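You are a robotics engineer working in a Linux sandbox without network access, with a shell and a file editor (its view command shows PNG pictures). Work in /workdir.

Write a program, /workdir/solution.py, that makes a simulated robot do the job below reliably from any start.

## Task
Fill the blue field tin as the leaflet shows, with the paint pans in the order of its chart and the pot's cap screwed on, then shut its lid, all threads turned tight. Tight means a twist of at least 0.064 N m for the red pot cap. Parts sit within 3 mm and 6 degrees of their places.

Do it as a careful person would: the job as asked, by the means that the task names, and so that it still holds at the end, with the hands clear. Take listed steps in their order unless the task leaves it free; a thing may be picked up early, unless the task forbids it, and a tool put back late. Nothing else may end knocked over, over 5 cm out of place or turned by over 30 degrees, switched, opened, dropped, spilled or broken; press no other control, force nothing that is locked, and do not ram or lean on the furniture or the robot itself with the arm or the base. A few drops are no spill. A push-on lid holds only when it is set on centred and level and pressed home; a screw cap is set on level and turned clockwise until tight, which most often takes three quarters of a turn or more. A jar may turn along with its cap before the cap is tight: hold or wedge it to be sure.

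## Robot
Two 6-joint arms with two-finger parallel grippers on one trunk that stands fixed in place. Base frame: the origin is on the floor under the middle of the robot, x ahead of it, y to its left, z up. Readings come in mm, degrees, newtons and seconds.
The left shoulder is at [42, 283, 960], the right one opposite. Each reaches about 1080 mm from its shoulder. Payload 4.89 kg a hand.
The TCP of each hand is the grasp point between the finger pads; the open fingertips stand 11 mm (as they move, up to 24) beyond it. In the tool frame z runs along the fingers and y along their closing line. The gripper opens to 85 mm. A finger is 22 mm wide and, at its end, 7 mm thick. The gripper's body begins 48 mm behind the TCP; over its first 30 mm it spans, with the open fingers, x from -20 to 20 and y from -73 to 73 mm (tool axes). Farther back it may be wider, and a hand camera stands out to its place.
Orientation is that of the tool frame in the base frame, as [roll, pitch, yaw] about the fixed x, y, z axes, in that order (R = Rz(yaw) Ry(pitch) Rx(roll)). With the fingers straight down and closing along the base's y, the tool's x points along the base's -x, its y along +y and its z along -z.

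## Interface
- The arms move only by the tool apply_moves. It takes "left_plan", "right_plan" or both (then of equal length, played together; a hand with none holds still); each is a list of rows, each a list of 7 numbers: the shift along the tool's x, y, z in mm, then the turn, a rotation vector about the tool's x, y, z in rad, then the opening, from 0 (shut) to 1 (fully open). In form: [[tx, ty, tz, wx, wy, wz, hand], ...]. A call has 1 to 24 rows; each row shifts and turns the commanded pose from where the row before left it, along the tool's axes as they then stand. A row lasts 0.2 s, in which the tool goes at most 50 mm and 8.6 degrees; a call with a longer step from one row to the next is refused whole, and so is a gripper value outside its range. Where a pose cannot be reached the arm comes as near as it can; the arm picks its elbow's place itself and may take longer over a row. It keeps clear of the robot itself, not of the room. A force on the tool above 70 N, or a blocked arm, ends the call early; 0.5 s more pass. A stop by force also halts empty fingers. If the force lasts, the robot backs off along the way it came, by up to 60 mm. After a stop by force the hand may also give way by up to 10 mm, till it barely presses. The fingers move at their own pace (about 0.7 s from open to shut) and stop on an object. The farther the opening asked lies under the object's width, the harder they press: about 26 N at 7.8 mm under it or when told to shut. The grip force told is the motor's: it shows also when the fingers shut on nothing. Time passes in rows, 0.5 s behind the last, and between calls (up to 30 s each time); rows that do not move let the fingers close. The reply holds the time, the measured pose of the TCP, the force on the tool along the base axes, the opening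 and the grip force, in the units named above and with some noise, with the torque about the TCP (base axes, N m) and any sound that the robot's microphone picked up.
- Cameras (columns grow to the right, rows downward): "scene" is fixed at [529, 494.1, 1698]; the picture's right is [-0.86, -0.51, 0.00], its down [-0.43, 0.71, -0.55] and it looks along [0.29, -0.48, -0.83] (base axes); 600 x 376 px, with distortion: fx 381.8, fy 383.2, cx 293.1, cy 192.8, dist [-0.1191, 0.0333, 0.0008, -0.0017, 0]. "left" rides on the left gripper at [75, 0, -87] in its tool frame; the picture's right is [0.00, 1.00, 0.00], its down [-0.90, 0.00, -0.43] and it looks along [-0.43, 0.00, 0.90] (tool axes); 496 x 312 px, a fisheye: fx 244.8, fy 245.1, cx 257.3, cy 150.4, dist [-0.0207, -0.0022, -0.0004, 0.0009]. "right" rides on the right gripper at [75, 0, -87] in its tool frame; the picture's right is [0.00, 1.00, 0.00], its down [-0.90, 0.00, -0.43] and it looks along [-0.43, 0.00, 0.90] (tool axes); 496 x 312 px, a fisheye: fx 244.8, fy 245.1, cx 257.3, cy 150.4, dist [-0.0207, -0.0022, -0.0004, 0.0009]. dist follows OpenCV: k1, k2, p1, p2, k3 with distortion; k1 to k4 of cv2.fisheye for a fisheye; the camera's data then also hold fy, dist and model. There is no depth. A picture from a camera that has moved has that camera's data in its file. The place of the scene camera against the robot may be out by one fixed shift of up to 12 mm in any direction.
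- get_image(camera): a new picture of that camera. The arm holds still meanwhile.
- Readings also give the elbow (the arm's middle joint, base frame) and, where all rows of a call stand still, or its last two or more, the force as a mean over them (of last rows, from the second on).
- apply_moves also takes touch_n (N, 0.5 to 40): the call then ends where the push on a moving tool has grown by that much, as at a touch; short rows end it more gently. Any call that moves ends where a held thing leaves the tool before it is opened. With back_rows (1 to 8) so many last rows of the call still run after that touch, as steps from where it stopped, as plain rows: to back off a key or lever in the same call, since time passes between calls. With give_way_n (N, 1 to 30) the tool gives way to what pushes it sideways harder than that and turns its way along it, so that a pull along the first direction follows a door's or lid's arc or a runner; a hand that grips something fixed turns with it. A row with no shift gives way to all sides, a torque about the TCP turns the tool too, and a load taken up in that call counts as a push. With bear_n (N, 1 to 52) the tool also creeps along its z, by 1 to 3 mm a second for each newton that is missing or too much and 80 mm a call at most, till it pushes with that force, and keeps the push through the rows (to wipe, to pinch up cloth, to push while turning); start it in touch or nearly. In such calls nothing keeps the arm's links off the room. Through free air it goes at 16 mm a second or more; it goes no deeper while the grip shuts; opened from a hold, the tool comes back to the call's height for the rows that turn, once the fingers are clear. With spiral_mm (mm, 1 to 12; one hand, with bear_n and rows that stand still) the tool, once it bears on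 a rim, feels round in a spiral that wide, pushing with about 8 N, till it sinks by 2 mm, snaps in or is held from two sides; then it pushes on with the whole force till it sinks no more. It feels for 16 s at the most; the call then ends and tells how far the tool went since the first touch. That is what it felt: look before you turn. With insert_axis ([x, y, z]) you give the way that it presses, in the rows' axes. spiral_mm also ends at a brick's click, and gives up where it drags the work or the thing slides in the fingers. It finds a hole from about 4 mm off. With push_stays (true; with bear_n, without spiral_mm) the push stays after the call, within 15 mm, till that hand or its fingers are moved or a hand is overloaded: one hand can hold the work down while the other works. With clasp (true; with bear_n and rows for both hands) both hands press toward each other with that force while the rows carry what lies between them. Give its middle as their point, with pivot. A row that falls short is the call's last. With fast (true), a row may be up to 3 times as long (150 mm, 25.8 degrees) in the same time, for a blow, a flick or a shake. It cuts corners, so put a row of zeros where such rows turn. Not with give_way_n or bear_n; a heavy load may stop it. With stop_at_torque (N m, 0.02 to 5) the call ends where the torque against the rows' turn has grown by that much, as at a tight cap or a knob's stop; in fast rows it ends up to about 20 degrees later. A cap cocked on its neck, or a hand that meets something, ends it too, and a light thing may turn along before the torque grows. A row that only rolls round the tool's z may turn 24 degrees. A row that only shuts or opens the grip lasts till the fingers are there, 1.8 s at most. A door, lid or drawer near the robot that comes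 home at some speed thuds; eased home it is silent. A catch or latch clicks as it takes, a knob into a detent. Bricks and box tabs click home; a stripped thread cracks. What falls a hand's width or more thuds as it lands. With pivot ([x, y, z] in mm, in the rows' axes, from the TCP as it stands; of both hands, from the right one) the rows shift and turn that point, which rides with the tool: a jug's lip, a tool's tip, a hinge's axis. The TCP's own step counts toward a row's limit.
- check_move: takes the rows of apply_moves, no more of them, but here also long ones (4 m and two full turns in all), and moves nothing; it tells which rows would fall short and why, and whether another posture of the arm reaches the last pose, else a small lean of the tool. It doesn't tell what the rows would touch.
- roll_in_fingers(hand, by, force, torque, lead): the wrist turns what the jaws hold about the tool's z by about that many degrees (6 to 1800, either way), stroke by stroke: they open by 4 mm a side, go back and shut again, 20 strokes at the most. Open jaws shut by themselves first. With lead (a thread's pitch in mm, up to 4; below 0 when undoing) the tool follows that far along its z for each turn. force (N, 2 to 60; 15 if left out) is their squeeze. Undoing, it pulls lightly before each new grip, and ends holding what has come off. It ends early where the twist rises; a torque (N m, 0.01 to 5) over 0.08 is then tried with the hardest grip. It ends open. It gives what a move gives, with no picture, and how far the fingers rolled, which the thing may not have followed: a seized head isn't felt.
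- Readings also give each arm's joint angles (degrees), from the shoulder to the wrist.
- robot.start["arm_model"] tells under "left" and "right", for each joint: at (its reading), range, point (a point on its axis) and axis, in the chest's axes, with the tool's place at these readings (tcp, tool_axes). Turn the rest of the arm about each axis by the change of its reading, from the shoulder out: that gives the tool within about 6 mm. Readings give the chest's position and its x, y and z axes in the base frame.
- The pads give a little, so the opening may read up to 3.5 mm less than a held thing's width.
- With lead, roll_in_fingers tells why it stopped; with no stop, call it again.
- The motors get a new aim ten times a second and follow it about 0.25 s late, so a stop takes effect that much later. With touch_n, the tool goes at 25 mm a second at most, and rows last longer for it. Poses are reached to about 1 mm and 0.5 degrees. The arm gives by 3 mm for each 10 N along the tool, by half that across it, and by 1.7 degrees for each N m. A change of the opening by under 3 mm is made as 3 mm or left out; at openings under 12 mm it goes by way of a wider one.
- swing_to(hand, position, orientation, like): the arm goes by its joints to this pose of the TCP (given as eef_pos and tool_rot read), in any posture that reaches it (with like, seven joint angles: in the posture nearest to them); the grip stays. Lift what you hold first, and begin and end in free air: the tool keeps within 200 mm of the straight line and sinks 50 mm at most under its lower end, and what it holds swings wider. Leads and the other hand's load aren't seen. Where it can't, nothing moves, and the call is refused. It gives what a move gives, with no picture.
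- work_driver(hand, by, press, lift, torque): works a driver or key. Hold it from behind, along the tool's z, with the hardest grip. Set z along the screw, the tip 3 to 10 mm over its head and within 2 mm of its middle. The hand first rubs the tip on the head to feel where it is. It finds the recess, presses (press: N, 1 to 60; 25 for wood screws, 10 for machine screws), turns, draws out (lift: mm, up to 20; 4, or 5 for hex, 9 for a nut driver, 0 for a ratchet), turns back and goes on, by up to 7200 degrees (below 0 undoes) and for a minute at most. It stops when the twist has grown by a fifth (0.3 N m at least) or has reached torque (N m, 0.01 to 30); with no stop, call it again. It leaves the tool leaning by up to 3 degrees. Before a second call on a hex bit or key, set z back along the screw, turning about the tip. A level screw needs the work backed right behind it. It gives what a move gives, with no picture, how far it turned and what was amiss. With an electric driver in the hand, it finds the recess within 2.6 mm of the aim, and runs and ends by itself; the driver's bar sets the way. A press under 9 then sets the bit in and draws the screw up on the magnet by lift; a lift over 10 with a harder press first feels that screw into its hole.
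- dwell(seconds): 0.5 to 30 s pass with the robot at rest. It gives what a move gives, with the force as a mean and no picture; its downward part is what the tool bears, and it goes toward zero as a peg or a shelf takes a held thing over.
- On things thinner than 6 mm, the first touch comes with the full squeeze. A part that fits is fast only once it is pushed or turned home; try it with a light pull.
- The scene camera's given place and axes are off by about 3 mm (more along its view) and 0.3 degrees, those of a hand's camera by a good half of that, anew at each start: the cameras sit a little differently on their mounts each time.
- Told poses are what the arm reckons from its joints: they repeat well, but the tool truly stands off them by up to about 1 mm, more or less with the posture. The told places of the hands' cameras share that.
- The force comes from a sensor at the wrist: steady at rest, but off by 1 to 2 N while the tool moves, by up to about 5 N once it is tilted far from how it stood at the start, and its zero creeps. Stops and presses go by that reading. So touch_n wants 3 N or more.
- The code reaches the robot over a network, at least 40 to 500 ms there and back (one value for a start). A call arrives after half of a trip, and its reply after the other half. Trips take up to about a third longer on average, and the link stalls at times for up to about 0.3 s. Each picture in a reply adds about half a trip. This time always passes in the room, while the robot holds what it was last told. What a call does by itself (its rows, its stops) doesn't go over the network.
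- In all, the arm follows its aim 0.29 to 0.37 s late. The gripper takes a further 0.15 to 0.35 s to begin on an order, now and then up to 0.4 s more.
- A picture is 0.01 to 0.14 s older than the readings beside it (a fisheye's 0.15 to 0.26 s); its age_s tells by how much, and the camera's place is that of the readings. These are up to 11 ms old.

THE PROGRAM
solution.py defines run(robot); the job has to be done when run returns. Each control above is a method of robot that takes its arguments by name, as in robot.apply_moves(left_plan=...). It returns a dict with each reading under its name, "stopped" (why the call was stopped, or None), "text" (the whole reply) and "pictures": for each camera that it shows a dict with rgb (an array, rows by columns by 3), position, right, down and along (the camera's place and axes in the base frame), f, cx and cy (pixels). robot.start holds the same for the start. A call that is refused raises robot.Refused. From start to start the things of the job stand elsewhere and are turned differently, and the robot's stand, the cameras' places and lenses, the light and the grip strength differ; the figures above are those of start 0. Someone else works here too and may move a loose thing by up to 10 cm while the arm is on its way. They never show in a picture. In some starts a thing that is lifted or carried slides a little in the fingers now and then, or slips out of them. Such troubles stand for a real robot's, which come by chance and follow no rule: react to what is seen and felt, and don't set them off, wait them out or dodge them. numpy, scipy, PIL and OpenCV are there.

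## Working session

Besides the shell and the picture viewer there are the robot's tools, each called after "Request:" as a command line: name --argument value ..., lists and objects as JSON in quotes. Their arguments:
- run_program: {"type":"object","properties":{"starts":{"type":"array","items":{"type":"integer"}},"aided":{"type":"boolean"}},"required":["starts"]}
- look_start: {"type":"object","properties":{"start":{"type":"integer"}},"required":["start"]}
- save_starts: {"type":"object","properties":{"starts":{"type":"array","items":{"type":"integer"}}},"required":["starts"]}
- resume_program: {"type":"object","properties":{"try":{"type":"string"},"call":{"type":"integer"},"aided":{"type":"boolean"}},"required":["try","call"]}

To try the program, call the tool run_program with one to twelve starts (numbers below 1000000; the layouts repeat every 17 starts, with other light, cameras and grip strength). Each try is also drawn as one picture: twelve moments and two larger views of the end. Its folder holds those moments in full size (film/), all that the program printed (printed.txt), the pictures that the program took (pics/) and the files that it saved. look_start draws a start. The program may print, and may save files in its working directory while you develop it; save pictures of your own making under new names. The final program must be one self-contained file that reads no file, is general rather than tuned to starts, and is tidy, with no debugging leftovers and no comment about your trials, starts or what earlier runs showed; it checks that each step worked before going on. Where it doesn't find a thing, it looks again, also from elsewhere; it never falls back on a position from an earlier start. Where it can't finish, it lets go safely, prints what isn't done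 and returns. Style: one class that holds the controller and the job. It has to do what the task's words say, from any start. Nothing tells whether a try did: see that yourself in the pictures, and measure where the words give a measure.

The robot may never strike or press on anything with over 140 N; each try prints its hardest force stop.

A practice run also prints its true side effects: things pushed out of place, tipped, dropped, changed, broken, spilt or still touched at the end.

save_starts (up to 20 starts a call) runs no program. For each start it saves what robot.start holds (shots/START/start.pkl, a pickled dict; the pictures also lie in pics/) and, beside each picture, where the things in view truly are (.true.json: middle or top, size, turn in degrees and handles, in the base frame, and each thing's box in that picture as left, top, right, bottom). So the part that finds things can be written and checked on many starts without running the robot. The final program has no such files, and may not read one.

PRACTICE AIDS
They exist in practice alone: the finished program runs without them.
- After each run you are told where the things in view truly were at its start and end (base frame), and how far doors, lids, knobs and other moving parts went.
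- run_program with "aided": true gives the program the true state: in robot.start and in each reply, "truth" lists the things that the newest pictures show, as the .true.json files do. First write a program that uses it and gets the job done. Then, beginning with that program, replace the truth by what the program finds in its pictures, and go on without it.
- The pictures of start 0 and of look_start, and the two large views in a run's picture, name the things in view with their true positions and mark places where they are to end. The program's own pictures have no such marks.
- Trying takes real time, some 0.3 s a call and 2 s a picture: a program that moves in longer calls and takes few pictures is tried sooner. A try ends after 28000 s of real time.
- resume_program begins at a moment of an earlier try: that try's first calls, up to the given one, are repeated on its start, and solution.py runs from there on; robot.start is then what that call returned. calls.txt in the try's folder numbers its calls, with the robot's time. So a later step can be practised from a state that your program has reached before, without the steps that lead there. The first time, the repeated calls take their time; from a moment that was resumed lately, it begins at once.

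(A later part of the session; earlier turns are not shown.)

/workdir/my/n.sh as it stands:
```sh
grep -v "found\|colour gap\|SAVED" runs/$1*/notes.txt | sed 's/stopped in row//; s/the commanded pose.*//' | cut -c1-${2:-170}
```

Request:
run_program --starts '[79,96,80,73,82,68,71,75,76,77]' --aided true

```text
start 79: the program ran to its end; ended at 1930 s after 790 calls; force stops 0; side effects: none; picture: runs/029_start79/film.png
truly, at the start (base frame, mm): blue field tin middle [863.0, -15.0, 769.0], turned 89.0 degrees; yellow paint pan middle [782.0, -230.0, 764.0], turned -30.0 degrees; orange paint pan middle [721.0, 222.0, 764.0], turned 147.0 degrees; red paint pan middle [732.0, -273.0, 764.0], turned 21.0 degrees; pink paint pan middle [721.0, 334.0, 764.0], turned 15.0 degrees; purple paint pan middle [820.0, 238.0, 764.0], turned -103.0 degrees; blue paint pan middle [874.0, -165.0, 764.0], turned -67.0 degrees; teal paint pan middle [734.0, 383.0, 756.0], turned -136.0 degrees; green paint pan middle [821.0, -345.0, 764.0], turned 124.0 degrees; beige paint pan middle [766.0, 311.0, 764.0], turned -148.0 degrees; brown paint pan middle [794.0, -162.0, 764.0], turned 106.0 degrees; grey paint pan middle [722.0, -395.0, 756.0], turned 48.0 degrees; black paint pan middle [760.0, 200.0, 764.0], turned -177.0 degrees; small wiping sponge middle [882.0, 392.0, 758.0], turned -52.0 degrees; little mixing dish middle [822.0, 346.0, 765.0], turned 56.0 degrees; square water pot middle [781.0, -290.0, 770.0], turned -85.0 degrees
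truly, at the end (base frame, mm): blue field tin middle [853.0, -21.0, 769.0], turned 92.0 degrees; yellow paint pan middle [830.0, -90.0, 768.0], turned 92.0 degrees; orange paint pan middle [829.0, -68.0, 768.0], turned -88.0 degrees; red paint pan middle [829.0, -45.0, 768.0], turned -88.0 degrees; pink paint pan middle [828.0, -23.0, 768.0], turned 92.0 degrees; purple paint pan middle [828.0, 0.0, 768.0], turned -88.0 degrees; blue paint pan middle [827.0, 22.0, 768.0], turned 92.0 degrees; teal paint pan middle [884.0, -89.0, 768.0], turned 92.0 degrees; green paint pan middle [883.0, -66.0, 768.0], turned -88.0 degrees; beige paint pan middle [883.0, -44.0, 768.0], turned -88.0 degrees; brown paint pan middle [882.0, -21.0, 768.0], turned 92.0 degrees; grey paint pan middle [882.0, 1.0, 768.0], turned 92.0 degrees; black paint pan middle [881.0, 24.0, 768.0], turned -88.0 degrees; small wiping sponge middle [888.0, -119.0, 770.0], turned -88.0 degrees; little mixing dish middle [882.0, 67.0, 769.0], turned 148.0 degrees; square water pot middle [823.0, 65.0, 774.0], turned 0.0 degrees
Trying again: the right hand did not get through: stopped in row 20 (right hand): the held thing left the tool; the commanded pose is now the measured one.
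Trying again: the fingers did not shut well on the sponge.
Trying again: the tin is not where it was.
Trying again: the tin is not where it was.
Trying again: the tin is not where it was.
Trying again: the tin is not where it was.
Trying again: the tin is not where it was.
Trying again: the tin is not where it was.
Trying again: the tin is not where it was.
Trying again: the tin is not where it was.
Trying again: the tin is not where it was.
Trying again: the tin is not where it was.
Trying again: the tin is not where it was.
Trying again: the tin is not where it was.
Giving up: the cap could not be put in.
Not done: the cap is not in its place; the brush is not in its place; the lid is not shut.
real 2565 s, 789 calls, 194 pictures

start 96: the program ran to its end; ended at 1529 s after 770 calls; force stops 0; side effects: none; picture: runs/029_start96/film.png
truly, at the start (base frame, mm): blue field tin middle [863.0, -15.0, 769.0], turned 89.0 degrees; yellow paint pan middle [782.0, -230.0, 764.0], turned -30.0 degrees; orange paint pan middle [721.0, 222.0, 764.0], turned 147.0 degrees; red paint pan middle [732.0, -273.0, 764.0], turned 21.0 degrees; pink paint pan middle [721.0, 334.0, 764.0], turned 15.0 degrees; purple paint pan middle [820.0, 238.0, 764.0], turned -103.0 degrees; blue paint pan middle [874.0, -165.0, 764.0], turned -67.0 degrees; teal paint pan middle [734.0, 383.0, 756.0], turned -136.0 degrees; green paint pan middle [821.0, -345.0, 764.0], turned 124.0 degrees; beige paint pan middle [766.0, 311.0, 764.0], turned -148.0 degrees; brown paint pan middle [794.0, -162.0, 764.0], turned 106.0 degrees; grey paint pan middle [722.0, -395.0, 756.0], turned 48.0 degrees; black paint pan middle [760.0, 200.0, 764.0], turned -177.0 degrees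; small wiping sponge middle [882.0, 392.0, 758.0], turned -52.0 degrees; little mixing dish middle [822.0, 346.0, 765.0], turned 56.0 degrees; square water pot middle [781.0, -290.0, 770.0], turned -85.0 degrees
truly, at the end (base frame, mm): blue field tin middle [867.0, -18.0, 769.0], turned 89.0 degrees; yellow paint pan middle [840.0, -87.0, 768.0], turned 88.0 degrees; orange paint pan middle [841.0, -64.0, 768.0], turned -92.0 degrees; red paint pan middle [841.0, -41.0, 768.0], turned 88.0 degrees; pink paint pan middle [841.0, -19.0, 768.0], turned -91.0 degrees; purple paint pan middle [842.0, 4.0, 768.0], turned 88.0 degrees; blue paint pan middle [843.0, 26.0, 768.0], turned 89.0 degrees; teal paint pan middle [894.0, -88.0, 768.0], turned -91.0 degrees; green paint pan middle [895.0, -65.0, 768.0], turned 88.0 degrees; beige paint pan middle [895.0, -43.0, 768.0], turned -92.0 degrees; brown paint pan middle [896.0, -20.0, 768.0], turned 89.0 degrees; grey paint pan middle [896.0, 2.0, 768.0], turned 89.0 degrees; black paint pan middle [897.0, 25.0, 768.0], turned -91.0 degrees; small wiping sponge middle [897.0, -118.0, 770.0], turned 89.0 degrees; little mixing dish middle [900.0, 67.0, 769.0], turned 51.0 degrees; square water pot middle [842.0, 69.0, 774.0], turned -3.0 degrees
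Trying again: the left hand did not get through: stopped in row 11 (left hand): the held thing left the tool; the commanded pose is now the measured one.
Trying again: the right hand has no free way.
The tin is filled and shut.
real 2159 s, 769 calls, 168 pictures

start 80: the program ran to its end; ended at 1163 s after 564 calls; force stops 0; side effects: none; picture: runs/029_start80/film.png
truly, at the start (base frame, mm): blue field tin middle [788.0, 95.0, 769.0], turned -90.0 degrees; yellow paint pan middle [724.0, -126.0, 764.0], turned 28.0 degrees; orange paint pan middle [847.0, 377.0, 764.0], turned 149.0 degrees; red paint pan middle [836.0, -169.0, 764.0], turned -177.0 degrees; pink paint pan middle [904.0, 461.0, 764.0], turned 83.0 degrees; purple paint pan middle [757.0, 260.0, 764.0], turned -90.0 degrees; blue paint pan middle [934.0, -160.0, 764.0], turned -175.0 degrees; teal paint pan middle [801.0, 491.0, 756.0], turned 168.0 degrees; green paint pan middle [842.0, -304.0, 756.0], turned 73.0 degrees; beige paint pan middle [754.0, 360.0, 764.0], turned 82.0 degrees; brown paint pan middle [843.0, -226.0, 764.0], turned 156.0 degrees; grey paint pan middle [896.0, -79.0, 764.0], turned -175.0 degrees; black paint pan middle [812.0, 264.0, 764.0], turned -74.0 degrees; small wiping sponge middle [743.0, 312.0, 766.0], turned 43.0 degrees; little mixing dish middle [853.0, 495.0, 757.0], turned -90.0 degrees; square water pot middle [722.0, -230.0, 770.0], turned -36.0 degrees
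truly, at the end (base frame, mm): blue field tin middle [793.0, 94.0, 769.0], turned -90.0 degrees; yellow paint pan middle [818.0, 162.0, 768.0], turned 90.0 degrees; orange paint pan middle [818.0, 140.0, 768.0], turned 91.0 degrees; red paint pan middle [818.0, 118.0, 768.0], turned -89.0 degrees; pink paint pan middle [819.0, 95.0, 768.0], turned 90.0 degrees; purple paint pan middle [819.0, 72.0, 768.0], turned -90.0 degrees; blue paint pan middle [819.0, 50.0, 768.0], turned -90.0 degrees; teal paint pan middle [764.0, 162.0, 768.0], turned 90.0 degrees; green paint pan middle [764.0, 140.0, 768.0], turned 90.0 degrees; beige paint pan middle [765.0, 117.0, 768.0], turned 90.0 degrees; brown paint pan middle [765.0, 95.0, 768.0], turned -90.0 degrees; grey paint pan middle [765.0, 72.0, 768.0], turned -90.0 degrees; black paint pan middle [765.0, 50.0, 768.0], turned 90.0 degrees; small wiping sponge middle [761.0, 192.0, 770.0], turned -90.0 degrees; little mixing dish middle [763.0, 7.0, 769.0], turned 113.0 degrees; square water pot middle [821.0, 7.0, 774.0], turned -91.0 degrees
Trying again: the fingers did not shut well on the pan.
The tin is filled and shut.
real 1632 s, 563 calls, 123 pictures

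start 73: the program ran to its end; ended at 1166 s after 591 calls; force stops 0; side effects: none; picture: runs/029_start73/film.png
truly, at the start (base frame, mm): blue field tin middle [788.0, 95.0, 769.0], turned -90.0 degrees; yellow paint pan middle [754.0, -299.0, 756.0], turned -136.0 degrees; orange paint pan middle [728.0, 377.0, 764.0], turned 28.0 degrees; red paint pan middle [872.0, -195.0, 764.0], turned -34.0 degrees; pink paint pan middle [862.0, 305.0, 764.0], turned 28.0 degrees; purple paint pan middle [813.0, 299.0, 764.0], turned 9.0 degrees; blue paint pan middle [890.0, -81.0, 764.0], turned 92.0 degrees; teal paint pan middle [802.0, 349.0, 764.0], turned -5.0 degrees; green paint pan middle [926.0, -163.0, 764.0], turned -92.0 degrees; beige paint pan middle [757.0, 312.0, 764.0], turned -90.0 degrees; brown paint pan middle [876.0, -137.0, 764.0], turned 30.0 degrees; grey paint pan middle [800.0, -163.0, 764.0], turned 167.0 degrees; black paint pan middle [864.0, 493.0, 756.0], turned 146.0 degrees; small wiping sponge middle [756.0, 450.0, 766.0], turned -65.0 degrees; little mixing dish middle [825.0, 425.0, 765.0], turned -90.0 degrees; square water pot middle [892.0, -245.0, 770.0], turned 10.0 degrees
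truly, at the end (base frame, mm): blue field tin middle [789.0, 99.0, 769.0], turned -90.0 degrees; yellow paint pan middle [816.0, 167.0, 768.0], turned 90.0 degrees; orange paint pan middle [816.0, 145.0, 768.0], turned -90.0 degrees; red paint pan middle [815.0, 122.0, 768.0], turned 89.0 degrees; pink paint pan middle [815.0, 100.0, 768.0], turned -90.0 degrees; purple paint pan middle [815.0, 78.0, 768.0], turned -90.0 degrees; blue paint pan middle [815.0, 55.0, 768.0], turned 90.0 degrees; teal paint pan middle [762.0, 168.0, 768.0], turned 89.0 degrees; green paint pan middle [762.0, 145.0, 768.0], turned 90.0 degrees; beige paint pan middle [762.0, 123.0, 768.0], turned 90.0 degrees; brown paint pan middle [761.0, 100.0, 768.0], turned 90.0 degrees; grey paint pan middle [761.0, 78.0, 768.0], turned -90.0 degrees; black paint pan middle [760.0, 55.0, 768.0], turned -90.0 degrees; small wiping sponge middle [758.0, 197.0, 770.0], turned 90.0 degrees; little mixing dish middle [758.0, 12.0, 769.0], turned 4.0 degrees; square water pot middle [816.0, 12.0, 774.0], turned 88.0 degrees
The tin is filled and shut.
real 1693 s, 590 calls, 118 pictures

start 82: the program ran to its end; ended at 1138 s after 622 calls; force stops 0; side effects: none; picture: runs/029_start82/film.png
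truly, at the start (base frame, mm): blue field tin middle [638.0, -5.0, 769.0], turned -90.0 degrees; yellow paint pan middle [768.0, -287.0, 764.0], turned -83.0 degrees; orange paint pan middle [683.0, 262.0, 764.0], turned -136.0 degrees; red paint pan middle [568.0, -367.0, 764.0], turned 140.0 degrees; pink paint pan middle [740.0, 361.0, 764.0], turned -61.0 degrees; purple paint pan middle [579.0, 182.0, 764.0], turned 158.0 degrees; blue paint pan middle [692.0, -390.0, 760.0], turned -147.0 degrees; teal paint pan middle [641.0, 384.0, 756.0], turned 121.0 degrees; green paint pan middle [728.0, -163.0, 764.0], turned 130.0 degrees; beige paint pan middle [710.0, 212.0, 764.0], turned 138.0 degrees; brown paint pan middle [641.0, -194.0, 764.0], turned -31.0 degrees; grey paint pan middle [687.0, -228.0, 764.0], turned -14.0 degrees; black paint pan middle [654.0, 200.0, 764.0], turned 106.0 degrees; small wiping sponge middle [599.0, 286.0, 766.0], turned 8.0 degrees; little mixing dish middle [675.0, 325.0, 765.0], turned -90.0 degrees; square water pot middle [620.0, -373.0, 770.0], turned 48.0 degrees
truly, at the end (base frame, mm): blue field tin middle [638.0, -8.0, 769.0], turned -89.0 degrees; yellow paint pan middle [663.0, 61.0, 768.0], turned 91.0 degrees; orange paint pan middle [663.0, 39.0, 768.0], turned -89.0 degrees; red paint pan middle [664.0, 16.0, 768.0], turned 90.0 degrees; pink paint pan middle [664.0, -7.0, 768.0], turned -89.0 degrees; purple paint pan middle [664.0, -29.0, 768.0], turned 91.0 degrees; blue paint pan middle [665.0, -52.0, 768.0], turned 91.0 degrees; teal paint pan middle [609.0, 60.0, 768.0], turned 91.0 degrees; green paint pan middle [609.0, 38.0, 768.0], turned -90.0 degrees; beige paint pan middle [609.0, 15.0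, 768.0], turned 91.0 degrees; brown paint pan middle [610.0, -7.0, 768.0], turned -89.0 degrees; grey paint pan middle [610.0, -30.0, 768.0], turned -89.0 degrees; black paint pan middle [611.0, -52.0, 768.0], turned 91.0 degrees; small wiping sponge middle [605.0, 90.0, 770.0], turned -89.0 degrees; little mixing dish middle [609.0, -95.0, 769.0], turned 177.0 degrees; square water pot middle [667.0, -94.0, 774.0], turned 179.0 degrees
Trying again: the left hand did not get through: stopped in row 15 (left hand): the held thing left the tool; the commanded pose is now the measured one.
Trying again: the fingers did not shut well on the sponge.
The tin is filled and shut.
real 1667 s, 621 calls, 129 pictures

start 68: the program ran to its end; ended at 1028 s after 574 calls; force stops 0; side effects: none; picture: runs/029_start68/film.png
truly, at the start (base frame, mm): blue field tin middle [788.0, -55.0, 769.0], turned -90.0 degrees; yellow paint pan middle [912.0, -415.0, 764.0], turned 11.0 degrees; orange paint pan middle [821.0, 325.0, 760.0], turned -84.0 degrees; red paint pan middle [800.0, -326.0, 764.0], turned -73.0 degrees; pink paint pan middle [795.0, 171.0, 764.0], turned 178.0 degrees; purple paint pan middle [735.0, 148.0, 764.0], turned 93.0 degrees; blue paint pan middle [719.0, -343.0, 764.0], turned -8.0 degrees; teal paint pan middle [810.0, 114.0, 764.0], turned -93.0 degrees; green paint pan middle [897.0, -325.0, 764.0], turned 116.0 degrees; beige paint pan middle [863.0, 151.0, 764.0], turned 159.0 degrees; brown paint pan middle [771.0, -439.0, 759.0], turned -98.0 degrees; grey paint pan middle [801.0, -382.0, 764.0], turned 113.0 degrees; black paint pan middle [775.0, 242.0, 764.0], turned -173.0 degrees; small wiping sponge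 middle [732.0, 328.0, 763.0], turned 30.0 degrees; little mixing dish middle [905.0, 334.0, 757.0], turned 95.0 degrees; square water pot middle [907.0, -246.0, 770.0], turned -78.0 degrees
truly, at the end (base frame, mm): blue field tin middle [792.0, -56.0, 769.0], turned -90.0 degrees; yellow paint pan middle [818.0, 12.0, 768.0], turned 90.0 degrees; orange paint pan middle [818.0, -10.0, 768.0], turned -90.0 degrees; red paint pan middle [818.0, -33.0, 768.0], turned 90.0 degrees; pink paint pan middle [818.0, -56.0, 768.0], turned -90.0 degrees; purple paint pan middle [818.0, -78.0, 768.0], turned 90.0 degrees; blue paint pan middle [818.0, -101.0, 768.0], turned 90.0 degrees; teal paint pan middle [763.0, 12.0, 768.0], turned -90.0 degrees; green paint pan middle [764.0, -11.0, 768.0], turned -90.0 degrees; beige paint pan middle [764.0, -33.0, 768.0], turned 90.0 degrees; brown paint pan middle [764.0, -56.0, 768.0], turned -90.0 degrees; grey paint pan middle [764.0, -78.0, 768.0], turned -89.0 degrees; black paint pan middle [764.0, -101.0, 768.0], turned -90.0 degrees; small wiping sponge middle [760.0, 42.0, 770.0], turned 90.0 degrees; little mixing dish middle [762.0, -143.0, 769.0], turned 66.0 degrees; square water pot middle [820.0, -143.0, 774.0], turned 89.0 degrees
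The tin is filled and shut.
real 1501 s, 573 calls, 127 pictures

start 71: the program ran to its end; ended at 1080 s after 573 calls; force stops 0; side effects: none; picture: runs/029_start71/film.png
truly, at the start (base frame, mm): blue field tin middle [788.0, 45.0, 769.0], turned -90.0 degrees; yellow paint pan middle [814.0, -115.0, 764.0], turned -81.0 degrees; orange paint pan middle [753.0, 335.0, 764.0], turned 39.0 degrees; red paint pan middle [718.0, -275.0, 764.0], turned 69.0 degrees; pink paint pan middle [830.0, 443.0, 756.0], turned 74.0 degrees; purple paint pan middle [812.0, 198.0, 764.0], turned -23.0 degrees; teal paint pan middle [779.0, 268.0, 764.0], turned 106.0 degrees; green paint pan middle [929.0, -353.0, 756.0], turned 76.0 degrees; beige paint pan middle [729.0, 236.0, 764.0], turned 171.0 degrees; brown paint pan middle [880.0, -203.0, 764.0], turned 78.0 degrees; grey paint pan middle [866.0, -292.0, 764.0], turned -132.0 degrees; black paint pan middle [865.0, 268.0, 764.0], turned -74.0 degrees; small wiping sponge middle [800.0, 362.0, 766.0], turned 35.0 degrees; little mixing dish middle [741.0, 431.0, 761.0], turned 40.0 degrees; square water pot middle [785.0, -322.0, 770.0], turned -84.0 degrees; blue water brush middle [902.0, 285.0, 769.0], turned 180.0 degrees
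truly, at the end (base frame, mm): blue field tin middle [792.0, 43.0, 769.0], turned -90.0 degrees; yellow paint pan middle [818.0, 112.0, 768.0], turned -90.0 degrees; orange paint pan middle [818.0, 89.0, 768.0], turned 90.0 degrees; red paint pan middle [818.0, 67.0, 768.0], turned -90.0 degrees; pink paint pan middle [818.0, 44.0, 768.0], turned 90.0 degrees; purple paint pan middle [818.0, 22.0, 768.0], turned 90.0 degrees; blue paint pan middle [818.0, -1.0, 768.0], turned -90.0 degrees; teal paint pan middle [764.0, 111.0, 768.0], turned -90.0 degrees; green paint pan middle [764.0, 89.0, 768.0], turned 90.0 degrees; beige paint pan middle [764.0, 66.0, 768.0], turned -90.0 degrees; brown paint pan middle [764.0, 44.0, 768.0], turned 90.0 degrees; grey paint pan middle [764.0, 22.0, 768.0], turned 90.0 degrees; black paint pan middle [764.0, -1.0, 768.0], turned 90.0 degrees; small wiping sponge middle [761.0, 142.0, 770.0], turned 90.0 degrees; little mixing dish middle [763.0, -44.0, 769.0], turned -45.0 degrees; square water pot middle [820.0, -44.0, 774.0], turned 179.0 degrees
Trying again: the paint pan 6 is not where it was.
The tin is filled and shut.
real 1639 s, 572 calls, 127 pictures

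start 75: the program ran to its end; ended at 1143 s after 598 calls; force stops 0; side effects: none; picture: runs/029_start75/film.png
truly, at the start (base frame, mm): blue field tin middle [788.0, -105.0, 769.0], turned -90.0 degrees; yellow paint pan middle [877.0, -425.0, 764.0], turned -45.0 degrees; orange paint pan middle [794.0, 199.0, 764.0], turned 167.0 degrees; red paint pan middle [933.0, -392.0, 764.0], turned -42.0 degrees; pink paint pan middle [787.0, 151.0, 764.0], turned -134.0 degrees; purple paint pan middle [733.0, 178.0, 764.0], turned 22.0 degrees; blue paint pan middle [762.0, -264.0, 764.0], turned 117.0 degrees; teal paint pan middle [721.0, 126.0, 764.0], turned -77.0 degrees; green paint pan middle [779.0, -316.0, 764.0], turned 155.0 degrees; beige paint pan middle [838.0, 203.0, 764.0], turned 56.0 degrees; brown paint pan middle [913.0, -259.0, 764.0], turned -33.0 degrees; grey paint pan middle [863.0, -489.0, 760.0], turned 7.0 degrees; black paint pan middle [813.0, 71.0, 764.0], turned 89.0 degrees; small wiping sponge middle [730.0, 250.0, 766.0], turned -11.0 degrees; little mixing dish middle [898.0, 292.0, 757.0], turned -180.0 degrees; square water pot middle [921.0, -323.0, 770.0], turned -86.0 degrees
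truly, at the end (base frame, mm): blue field tin middle [793.0, -106.0, 769.0], turned -90.0 degrees; yellow paint pan middle [819.0, -38.0, 768.0], turned 90.0 degrees; orange paint pan middle [818.0, -60.0, 768.0], turned -90.0 degrees; red paint pan middle [819.0, -82.0, 768.0], turned 90.0 degrees; pink paint pan middle [818.0, -105.0, 768.0], turned -89.0 degrees; purple paint pan middle [818.0, -128.0, 768.0], turned 90.0 degrees; blue paint pan middle [819.0, -150.0, 768.0], turned -90.0 degrees; teal paint pan middle [764.0, -38.0, 768.0], turned 90.0 degrees; green paint pan middle [765.0, -60.0, 768.0], turned 90.0 degrees; beige paint pan middle [765.0, -83.0, 768.0], turned 90.0 degrees; brown paint pan middle [765.0, -106.0, 768.0], turned -90.0 degrees; grey paint pan middle [765.0, -128.0, 768.0], turned 90.0 degrees; black paint pan middle [765.0, -150.0, 768.0], turned 90.0 degrees; small wiping sponge middle [762.0, -8.0, 770.0], turned -90.0 degrees; little mixing dish middle [762.0, -194.0, 769.0], turned -165.0 degrees; square water pot middle [820.0, -193.0, 774.0], turned 179.0 degrees
Trying again: the left hand did not get through: stopped in row 2 (left hand): the held thing left the tool; the commanded pose is now the measured one.
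Trying again: the left hand did not get through: stopped in row 3 (left hand): the held thing left the tool; the commanded pose is now the measured one.
The tin is filled and shut.
real 1636 s, 597 calls, 134 pictures

start 76: the program ran to its end; ended at 1410 s after 742 calls; force stops 0; side effects: none; picture: runs/029_start76/film.png
truly, at the start (base frame, mm): blue field tin middle [688.0, -5.0, 769.0], turned -90.0 degrees; yellow paint pan middle [687.0, -217.0, 764.0], turned -15.0 degrees; orange paint pan middle [657.0, 264.0, 764.0], turned -90.0 degrees; red paint pan middle [827.0, -288.0, 764.0], turned -83.0 degrees; pink paint pan middle [748.0, 336.0, 764.0], turned 126.0 degrees; purple paint pan middle [693.0, 185.0, 764.0], turned -13.0 degrees; blue paint pan middle [848.0, -139.0, 761.0], turned 153.0 degrees; teal paint pan middle [643.0, 178.0, 764.0], turned 113.0 degrees; green paint pan middle [762.0, -225.0, 764.0], turned -137.0 degrees; beige paint pan middle [735.0, 158.0, 764.0], turned 109.0 degrees; brown paint pan middle [626.0, -159.0, 764.0], turned 147.0 degrees; grey paint pan middle [708.0, -386.0, 756.0], turned -93.0 degrees; black paint pan middle [672.0, 379.0, 760.0], turned -67.0 degrees; small wiping sponge middle [623.0, 319.0, 766.0], turned -42.0 degrees; little mixing dish middle [804.0, 373.0, 762.0], turned 3.0 degrees; square water pot middle [811.0, -348.0, 770.0], turned -132.0 degrees
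truly, at the end (base frame, mm): blue field tin middle [695.0, -4.0, 769.0], turned -90.0 degrees; yellow paint pan middle [721.0, 64.0, 768.0], turned -90.0 degrees; orange paint pan middle [721.0, 41.0, 768.0], turned -90.0 degrees; red paint pan middle [721.0, 19.0, 768.0], turned 90.0 degrees; pink paint pan middle [721.0, -4.0, 768.0], turned -91.0 degrees; purple paint pan middle [721.0, -26.0, 768.0], turned 90.0 degrees; blue paint pan middle [720.0, -48.0, 768.0], turned 90.0 degrees; teal paint pan middle [667.0, 64.0, 768.0], turned 90.0 degrees; green paint pan middle [667.0, 42.0, 768.0], turned 90.0 degrees; beige paint pan middle [667.0, 19.0, 768.0], turned -90.0 degrees; brown paint pan middle [667.0, -3.0, 768.0], turned -90.0 degrees; grey paint pan middle [667.0, -26.0, 768.0], turned -90.0 degrees; black paint pan middle [667.0, -49.0, 768.0], turned 90.0 degrees; small wiping sponge middle [665.0, 94.0, 770.0], turned -90.0 degrees; little mixing dish middle [664.0, -91.0, 769.0], turned -136.0 degrees; square water pot middle [722.0, -92.0, 774.0], turned 178.0 degrees
Trying again: the left hand did not get through: stopped in row 5 (left hand): the held thing left the tool; the commanded pose is now the measured one.
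Trying again: the paint pan 8 is not where it was.
Trying again: the left hand did not get through: stopped in row 5 (left hand): the held thing left the tool; the commanded pose is now the measured one.
The tin is filled and shut.
real 2059 s, 741 calls, 168 pictures

start 77: the program ran to its end; ended at 1157 s after 544 calls; force stops 0; side effects: none; picture: runs/029_start77/film.png
truly, at the start (base frame, mm): blue field tin middle [738.0, -105.0, 769.0], turned -90.0 degrees; yellow paint pan middle [840.0, -465.0, 764.0], turned -26.0 degrees; orange paint pan middle [829.0, 280.0, 756.0], turned -86.0 degrees; red paint pan middle [685.0, -257.0, 764.0], turned -105.0 degrees; pink paint pan middle [684.0, 162.0, 764.0], turned -109.0 degrees; purple paint pan middle [668.0, 53.0, 764.0], turned 151.0 degrees; blue paint pan middle [722.0, -439.0, 764.0], turned 113.0 degrees; teal paint pan middle [808.0, 143.0, 764.0], turned -67.0 degrees; green paint pan middle [769.0, -495.0, 756.0], turned 36.0 degrees; beige paint pan middle [741.0, 167.0, 764.0], turned -27.0 degrees; brown paint pan middle [829.0, -271.0, 764.0], turned 39.0 degrees; grey paint pan middle [792.0, -320.0, 764.0], turned 14.0 degrees; black paint pan middle [816.0, 76.0, 764.0], turned 85.0 degrees; small wiping sponge middle [677.0, 207.0, 766.0], turned 5.0 degrees; little mixing dish middle [744.0, 233.0, 765.0], turned -38.0 degrees; square water pot middle [873.0, -339.0, 770.0], turned -63.0 degrees
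truly, at the end (base frame, mm): blue field tin middle [743.0, -107.0, 769.0], turned -90.0 degrees; yellow paint pan middle [768.0, -39.0, 768.0], turned 91.0 degrees; orange paint pan middle [768.0, -61.0, 768.0], turned 90.0 degrees; red paint pan middle [769.0, -84.0, 768.0], turned -89.0 degrees; pink paint pan middle [769.0, -106.0, 768.0], turned -90.0 degrees; purple paint pan middle [769.0, -129.0, 768.0], turned 91.0 degrees; blue paint pan middle [769.0, -151.0, 768.0], turned -90.0 degrees; teal paint pan middle [714.0, -39.0, 768.0], turned -90.0 degrees; green paint pan middle [714.0, -62.0, 768.0], turned 90.0 degrees; beige paint pan middle [715.0, -84.0, 768.0], turned -90.0 degrees; brown paint pan middle [715.0, -107.0, 768.0], turned 91.0 degrees; grey paint pan middle [715.0, -129.0, 768.0], turned 90.0 degrees; black paint pan middle [715.0, -151.0, 768.0], turned 90.0 degrees; small wiping sponge middle [711.0, -9.0, 770.0], turned -90.0 degrees; little mixing dish middle [713.0, -195.0, 769.0], turned -131.0 degrees; square water pot middle [771.0, -194.0, 774.0], turned -1.0 degrees
Trying again: the left hand did not get through: stopped in row 3 (left hand): the held thing left the tool; the commanded pose is now the measured one.
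The tin is filled and shut.
real 1589 s, 543 calls, 120 pictures
```

```bash
cd /workdir && ls && wc -l src/*.py && sh my/n.sh 029_start79 200 | tail -80
```

```text
build.sh
final.sh
my
pics
runs
shots
solution.py
src
start0
  702 src/core.py
   39 src/dev.py
   17 src/dev0.py
    5 src/head.py
  993 src/job.py
   90 src/job0.py
 1846 total
 519  1250 p119 tin 0.69 [-0.6  0.3 -0.1]
 524  1260 p119 pressed [ 0.2 -0.   0. ] [ 0.6  0.2 -0.1] [-2.4 -0.9 13.7] [-4.  6.  0.] 88.99
 531  1277 p121 tin 0.75 [-0.1 -0.1 -0.1]
 531  1277 p121 check pot 0.91 [-0.1  0.1 -0.1  0.  -0.   0.2]
 535  1289 p123 close look 0.93  29.63 [ 0.5  0.5 -0.8 -0.3  0.3 -1.3]
 535  1289 p123 PLAN cap right True 4.36  [19.6  0.3 -0.  87.3] [ 10.   -0.2   0.  -91.4] 42.00 [ 0.3  0.  21.8]
 538  1298 p124 close look 0.95  29.76 [-0.  -0.1 -0.   0.1  0.2 -0. ]
 543  1307 p124 gripped 27.90 33.60 [ 0.7 -0.9 -1.1 -0.2 -0.3  0.3]
 545  1310 p125 held 0.97 [-0.5 -0.3  0.   0.  -0.1  0. ]
 547  1315 p126 held 0.92 [ 0.1 -0.1 -0.2  0.   0.   0. ]
 547  1315 p126 tin 0.75 [0.  0.5 0. ]
 552  1326 p126 pressed [-0.5  0.3  0.1] [-0.   0.6 -0.4] [-0.7 -0.7  9.1] [-8.  3.  1.] 178.70
 553  1329 p126 stiff [-29.4  90.7  52.3] 123.15 [6. 9. 4.]
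 554  1330 p126 step 120.97 [5.9 2.  7.9] [14. -3.  4.] 5.00
 555  1332 p126 step 119.49 [5.5 4.2 7.3] [19. -5.  5.] 5.00
 556  1333 p126 step 117.50 [7.6 4.9 6.3] [ 17. -14.   6.] 5.00
 557  1334 p126 step 115.51 [7.7 5.5 8.3] [ 9. -6.  4.] 5.00
 558  1335 p126 step 114.09 [7.4 5.2 8.5] [13. -4.  4.] 5.00
 559  1337 p126 step 112.21 [6.7 5.6 7.7] [24. -9.  5.] 5.00
 560  1338 p126 step 110.30 [7.3 5.2 6.2] [ 14. -13.   4.] 5.00
 561  1339 p126 step 108.31 [7.4 5.7 9.2] [ 18. -10.   4.] 5.00
 562  1341 p126 step 106.89 [7.9 5.4 8.6] [19. -5.  3.] 5.00
 563  1342 p126 step 105.01 [6.9 6.5 8.8] [16. -6.  3.] 5.00
 564  1343 p126 step 102.99 [7.  4.9 7.1] [18. -1.  3.] 5.00
 565  1345 p126 step 101.30 [8.6 6.7 8.2] [19.  2.  2.] 5.00
 566  1346 p126 step 99.39 [5.7 5.4 7.7] [13.  5.  2.] 5.00
 567  1347 p126 step 97.41 [6.6 6.3 7.3] [16.  4.  2.] 5.00
 568  1349 p126 step 95.78 [5.9 5.8 7.7] [ 9. -3.  2.] 5.00
 568  1349 p126 stroke [-45.3  79.3  52.1] 95.78 [5.9 5.8 7.7] [ 9. -3.  2.]
 574  1366 p126 stroke [-44.3  76.8  46.7] 78.80 [ 1.4 -1.3  8.8] [12.  0.  1.]
 580  1385 p126 stroke [-43.4  77.5  47.4] 78.90 [-2.  -2.2  7.3] [15.  1.  3.]
 586  1402 p126 stroke [-44.2  78.1  46.7] 78.70 [ 0.8 -3.1  7.6] [-2. -5.  3.]
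 592      REPLY right joints allow a turn about the tool's z of: [250.0, -90.0] |  16 (right hand): the torque grew by the amount asked; 
 592  1419 p126 stiff [-43.2  77.8  47.9] 101.20 [13. -6. -4.]
 593  1421 p126 step 99.40 [-0.9 -1.8  7.1] [ 7. -2.  5.] 0.00
 594  1423 p126 step 97.60 [-1.8 -2.4  8.3] [10.  1.  6.] 0.00
 595  1426 p126 step 95.40 [-1.4 -1.9  8.3] [5. 5. 7.] 0.00
 596  1428 p126 step 93.40 [-1.9 -1.7  7.8] [ 4. -4.  7.] 0.00
 597  1430 p126 step 91.40 [-2.3 -1.9  8.8] [ 5. -9.  6.] 0.00
 598  1432 p126 step 89.50 [-2.  -1.9  7.9] [  9. -14.   5.] 0.00
 599  1434 p126 step 87.60 [-1.7 -2.2  7.7] [ 15. -14.  11.] 0.00
 600  1436 p126 step 85.90 [-2.  -1.6  7.3] [ 10. -17.  11.] 0.00
 601  1438 p126 step 83.50 [-2.8 -1.9  8.8] [  4. -14.  13.] 0.00
 602  1440 p126 step 81.70 [-1.9 -2.2  7.8] [ 19. -16.  14.] 0.00
 609  1456 p128 tin 0.23 [ 0.5  7.  -0.8]
 609  1456 p128 SETBACK the tin is not where it was
 614  1465 p130 tin 0.23 [ 0.4  6.9 -0.9]
 614  1465 p130 SETBACK the tin is not where it was
 619  1475 p132 tin 0.23 [ 0.5  7.1 -0.8]
 619  1475 p132 SETBACK the tin is not where it was
 624  1485 p134 tin 0.23 [-0.1  6.8 -0.9]
 624  1485 p134 SETBACK the tin is not where it was
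 629  1494 p136 tin 0.22 [-0.4  6.9 -1.4]
 629  1494 p136 SETBACK the tin is not where it was
 634  1504 p138 tin 0.23 [ 0.6  7.  -1.1]
 634  1504 p138 SETBACK the tin is not where it was
 639  1514 p140 tin 0.23 [ 0.5  6.9 -0.8]
 639  1514 p140 SETBACK the tin is not where it was
 644  1524 p142 tin 0.24 [ 0.1  6.9 -1.2]
 644  1524 p142 SETBACK the tin is not where it was
 649  1534 p144 tin 0.23 [ 0.2  6.8 -1.1]
 649  1534 p144 SETBACK the tin is not where it was
 654  1544 p146 tin 0.23 [-0.5  6.9 -1.2]
 654  1544 p146 SETBACK the tin is not where it was
 659  1554 p148 tin 0.24 [-0.4  6.8 -1.3]
 659  1554 p148 SETBACK the tin is not where it was
 664  1564 p150 tin 0.23 [ 0.5  7.  -0.9]
 664  1564 p150 SETBACK the tin is not where it was
 670  1583 p151 tin 0.49 [5.4 8.3 2.3]
 672  1588 p152 search tin 0.79 96.79 (([854.8, -21.4, 757.6]), -178)
 674  1591 p153 search tin 0.87 111.26 (([854.7, -21.7, 757.5]), -179)
 684  1619 p157 tin 0.86 [-1.  -0.4 -0.1]
 695  1646 p161 tin 0.82 [ 0.5 -0.2  0.2]
 718  1718 p168 tin 0.83 [0.6 0.4 0. ]
 720  1720 p169 tin 0.83 [-0.2 -0.1  0. ]
 732  1759 p174 tin 0.87 [-0.6 -0.  -0.2]
 743  1786 p179 tin 0.86 [-0. -0.  0.]
 756  1819 p184 tin 0.84 [0.6 0.1 0.2]
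 768  1857 p189 tin 0.83 [-0.  -0.3 -0. ]
 786  1920 p193 tin 0.83 [0.5 0.3 0.1]
```

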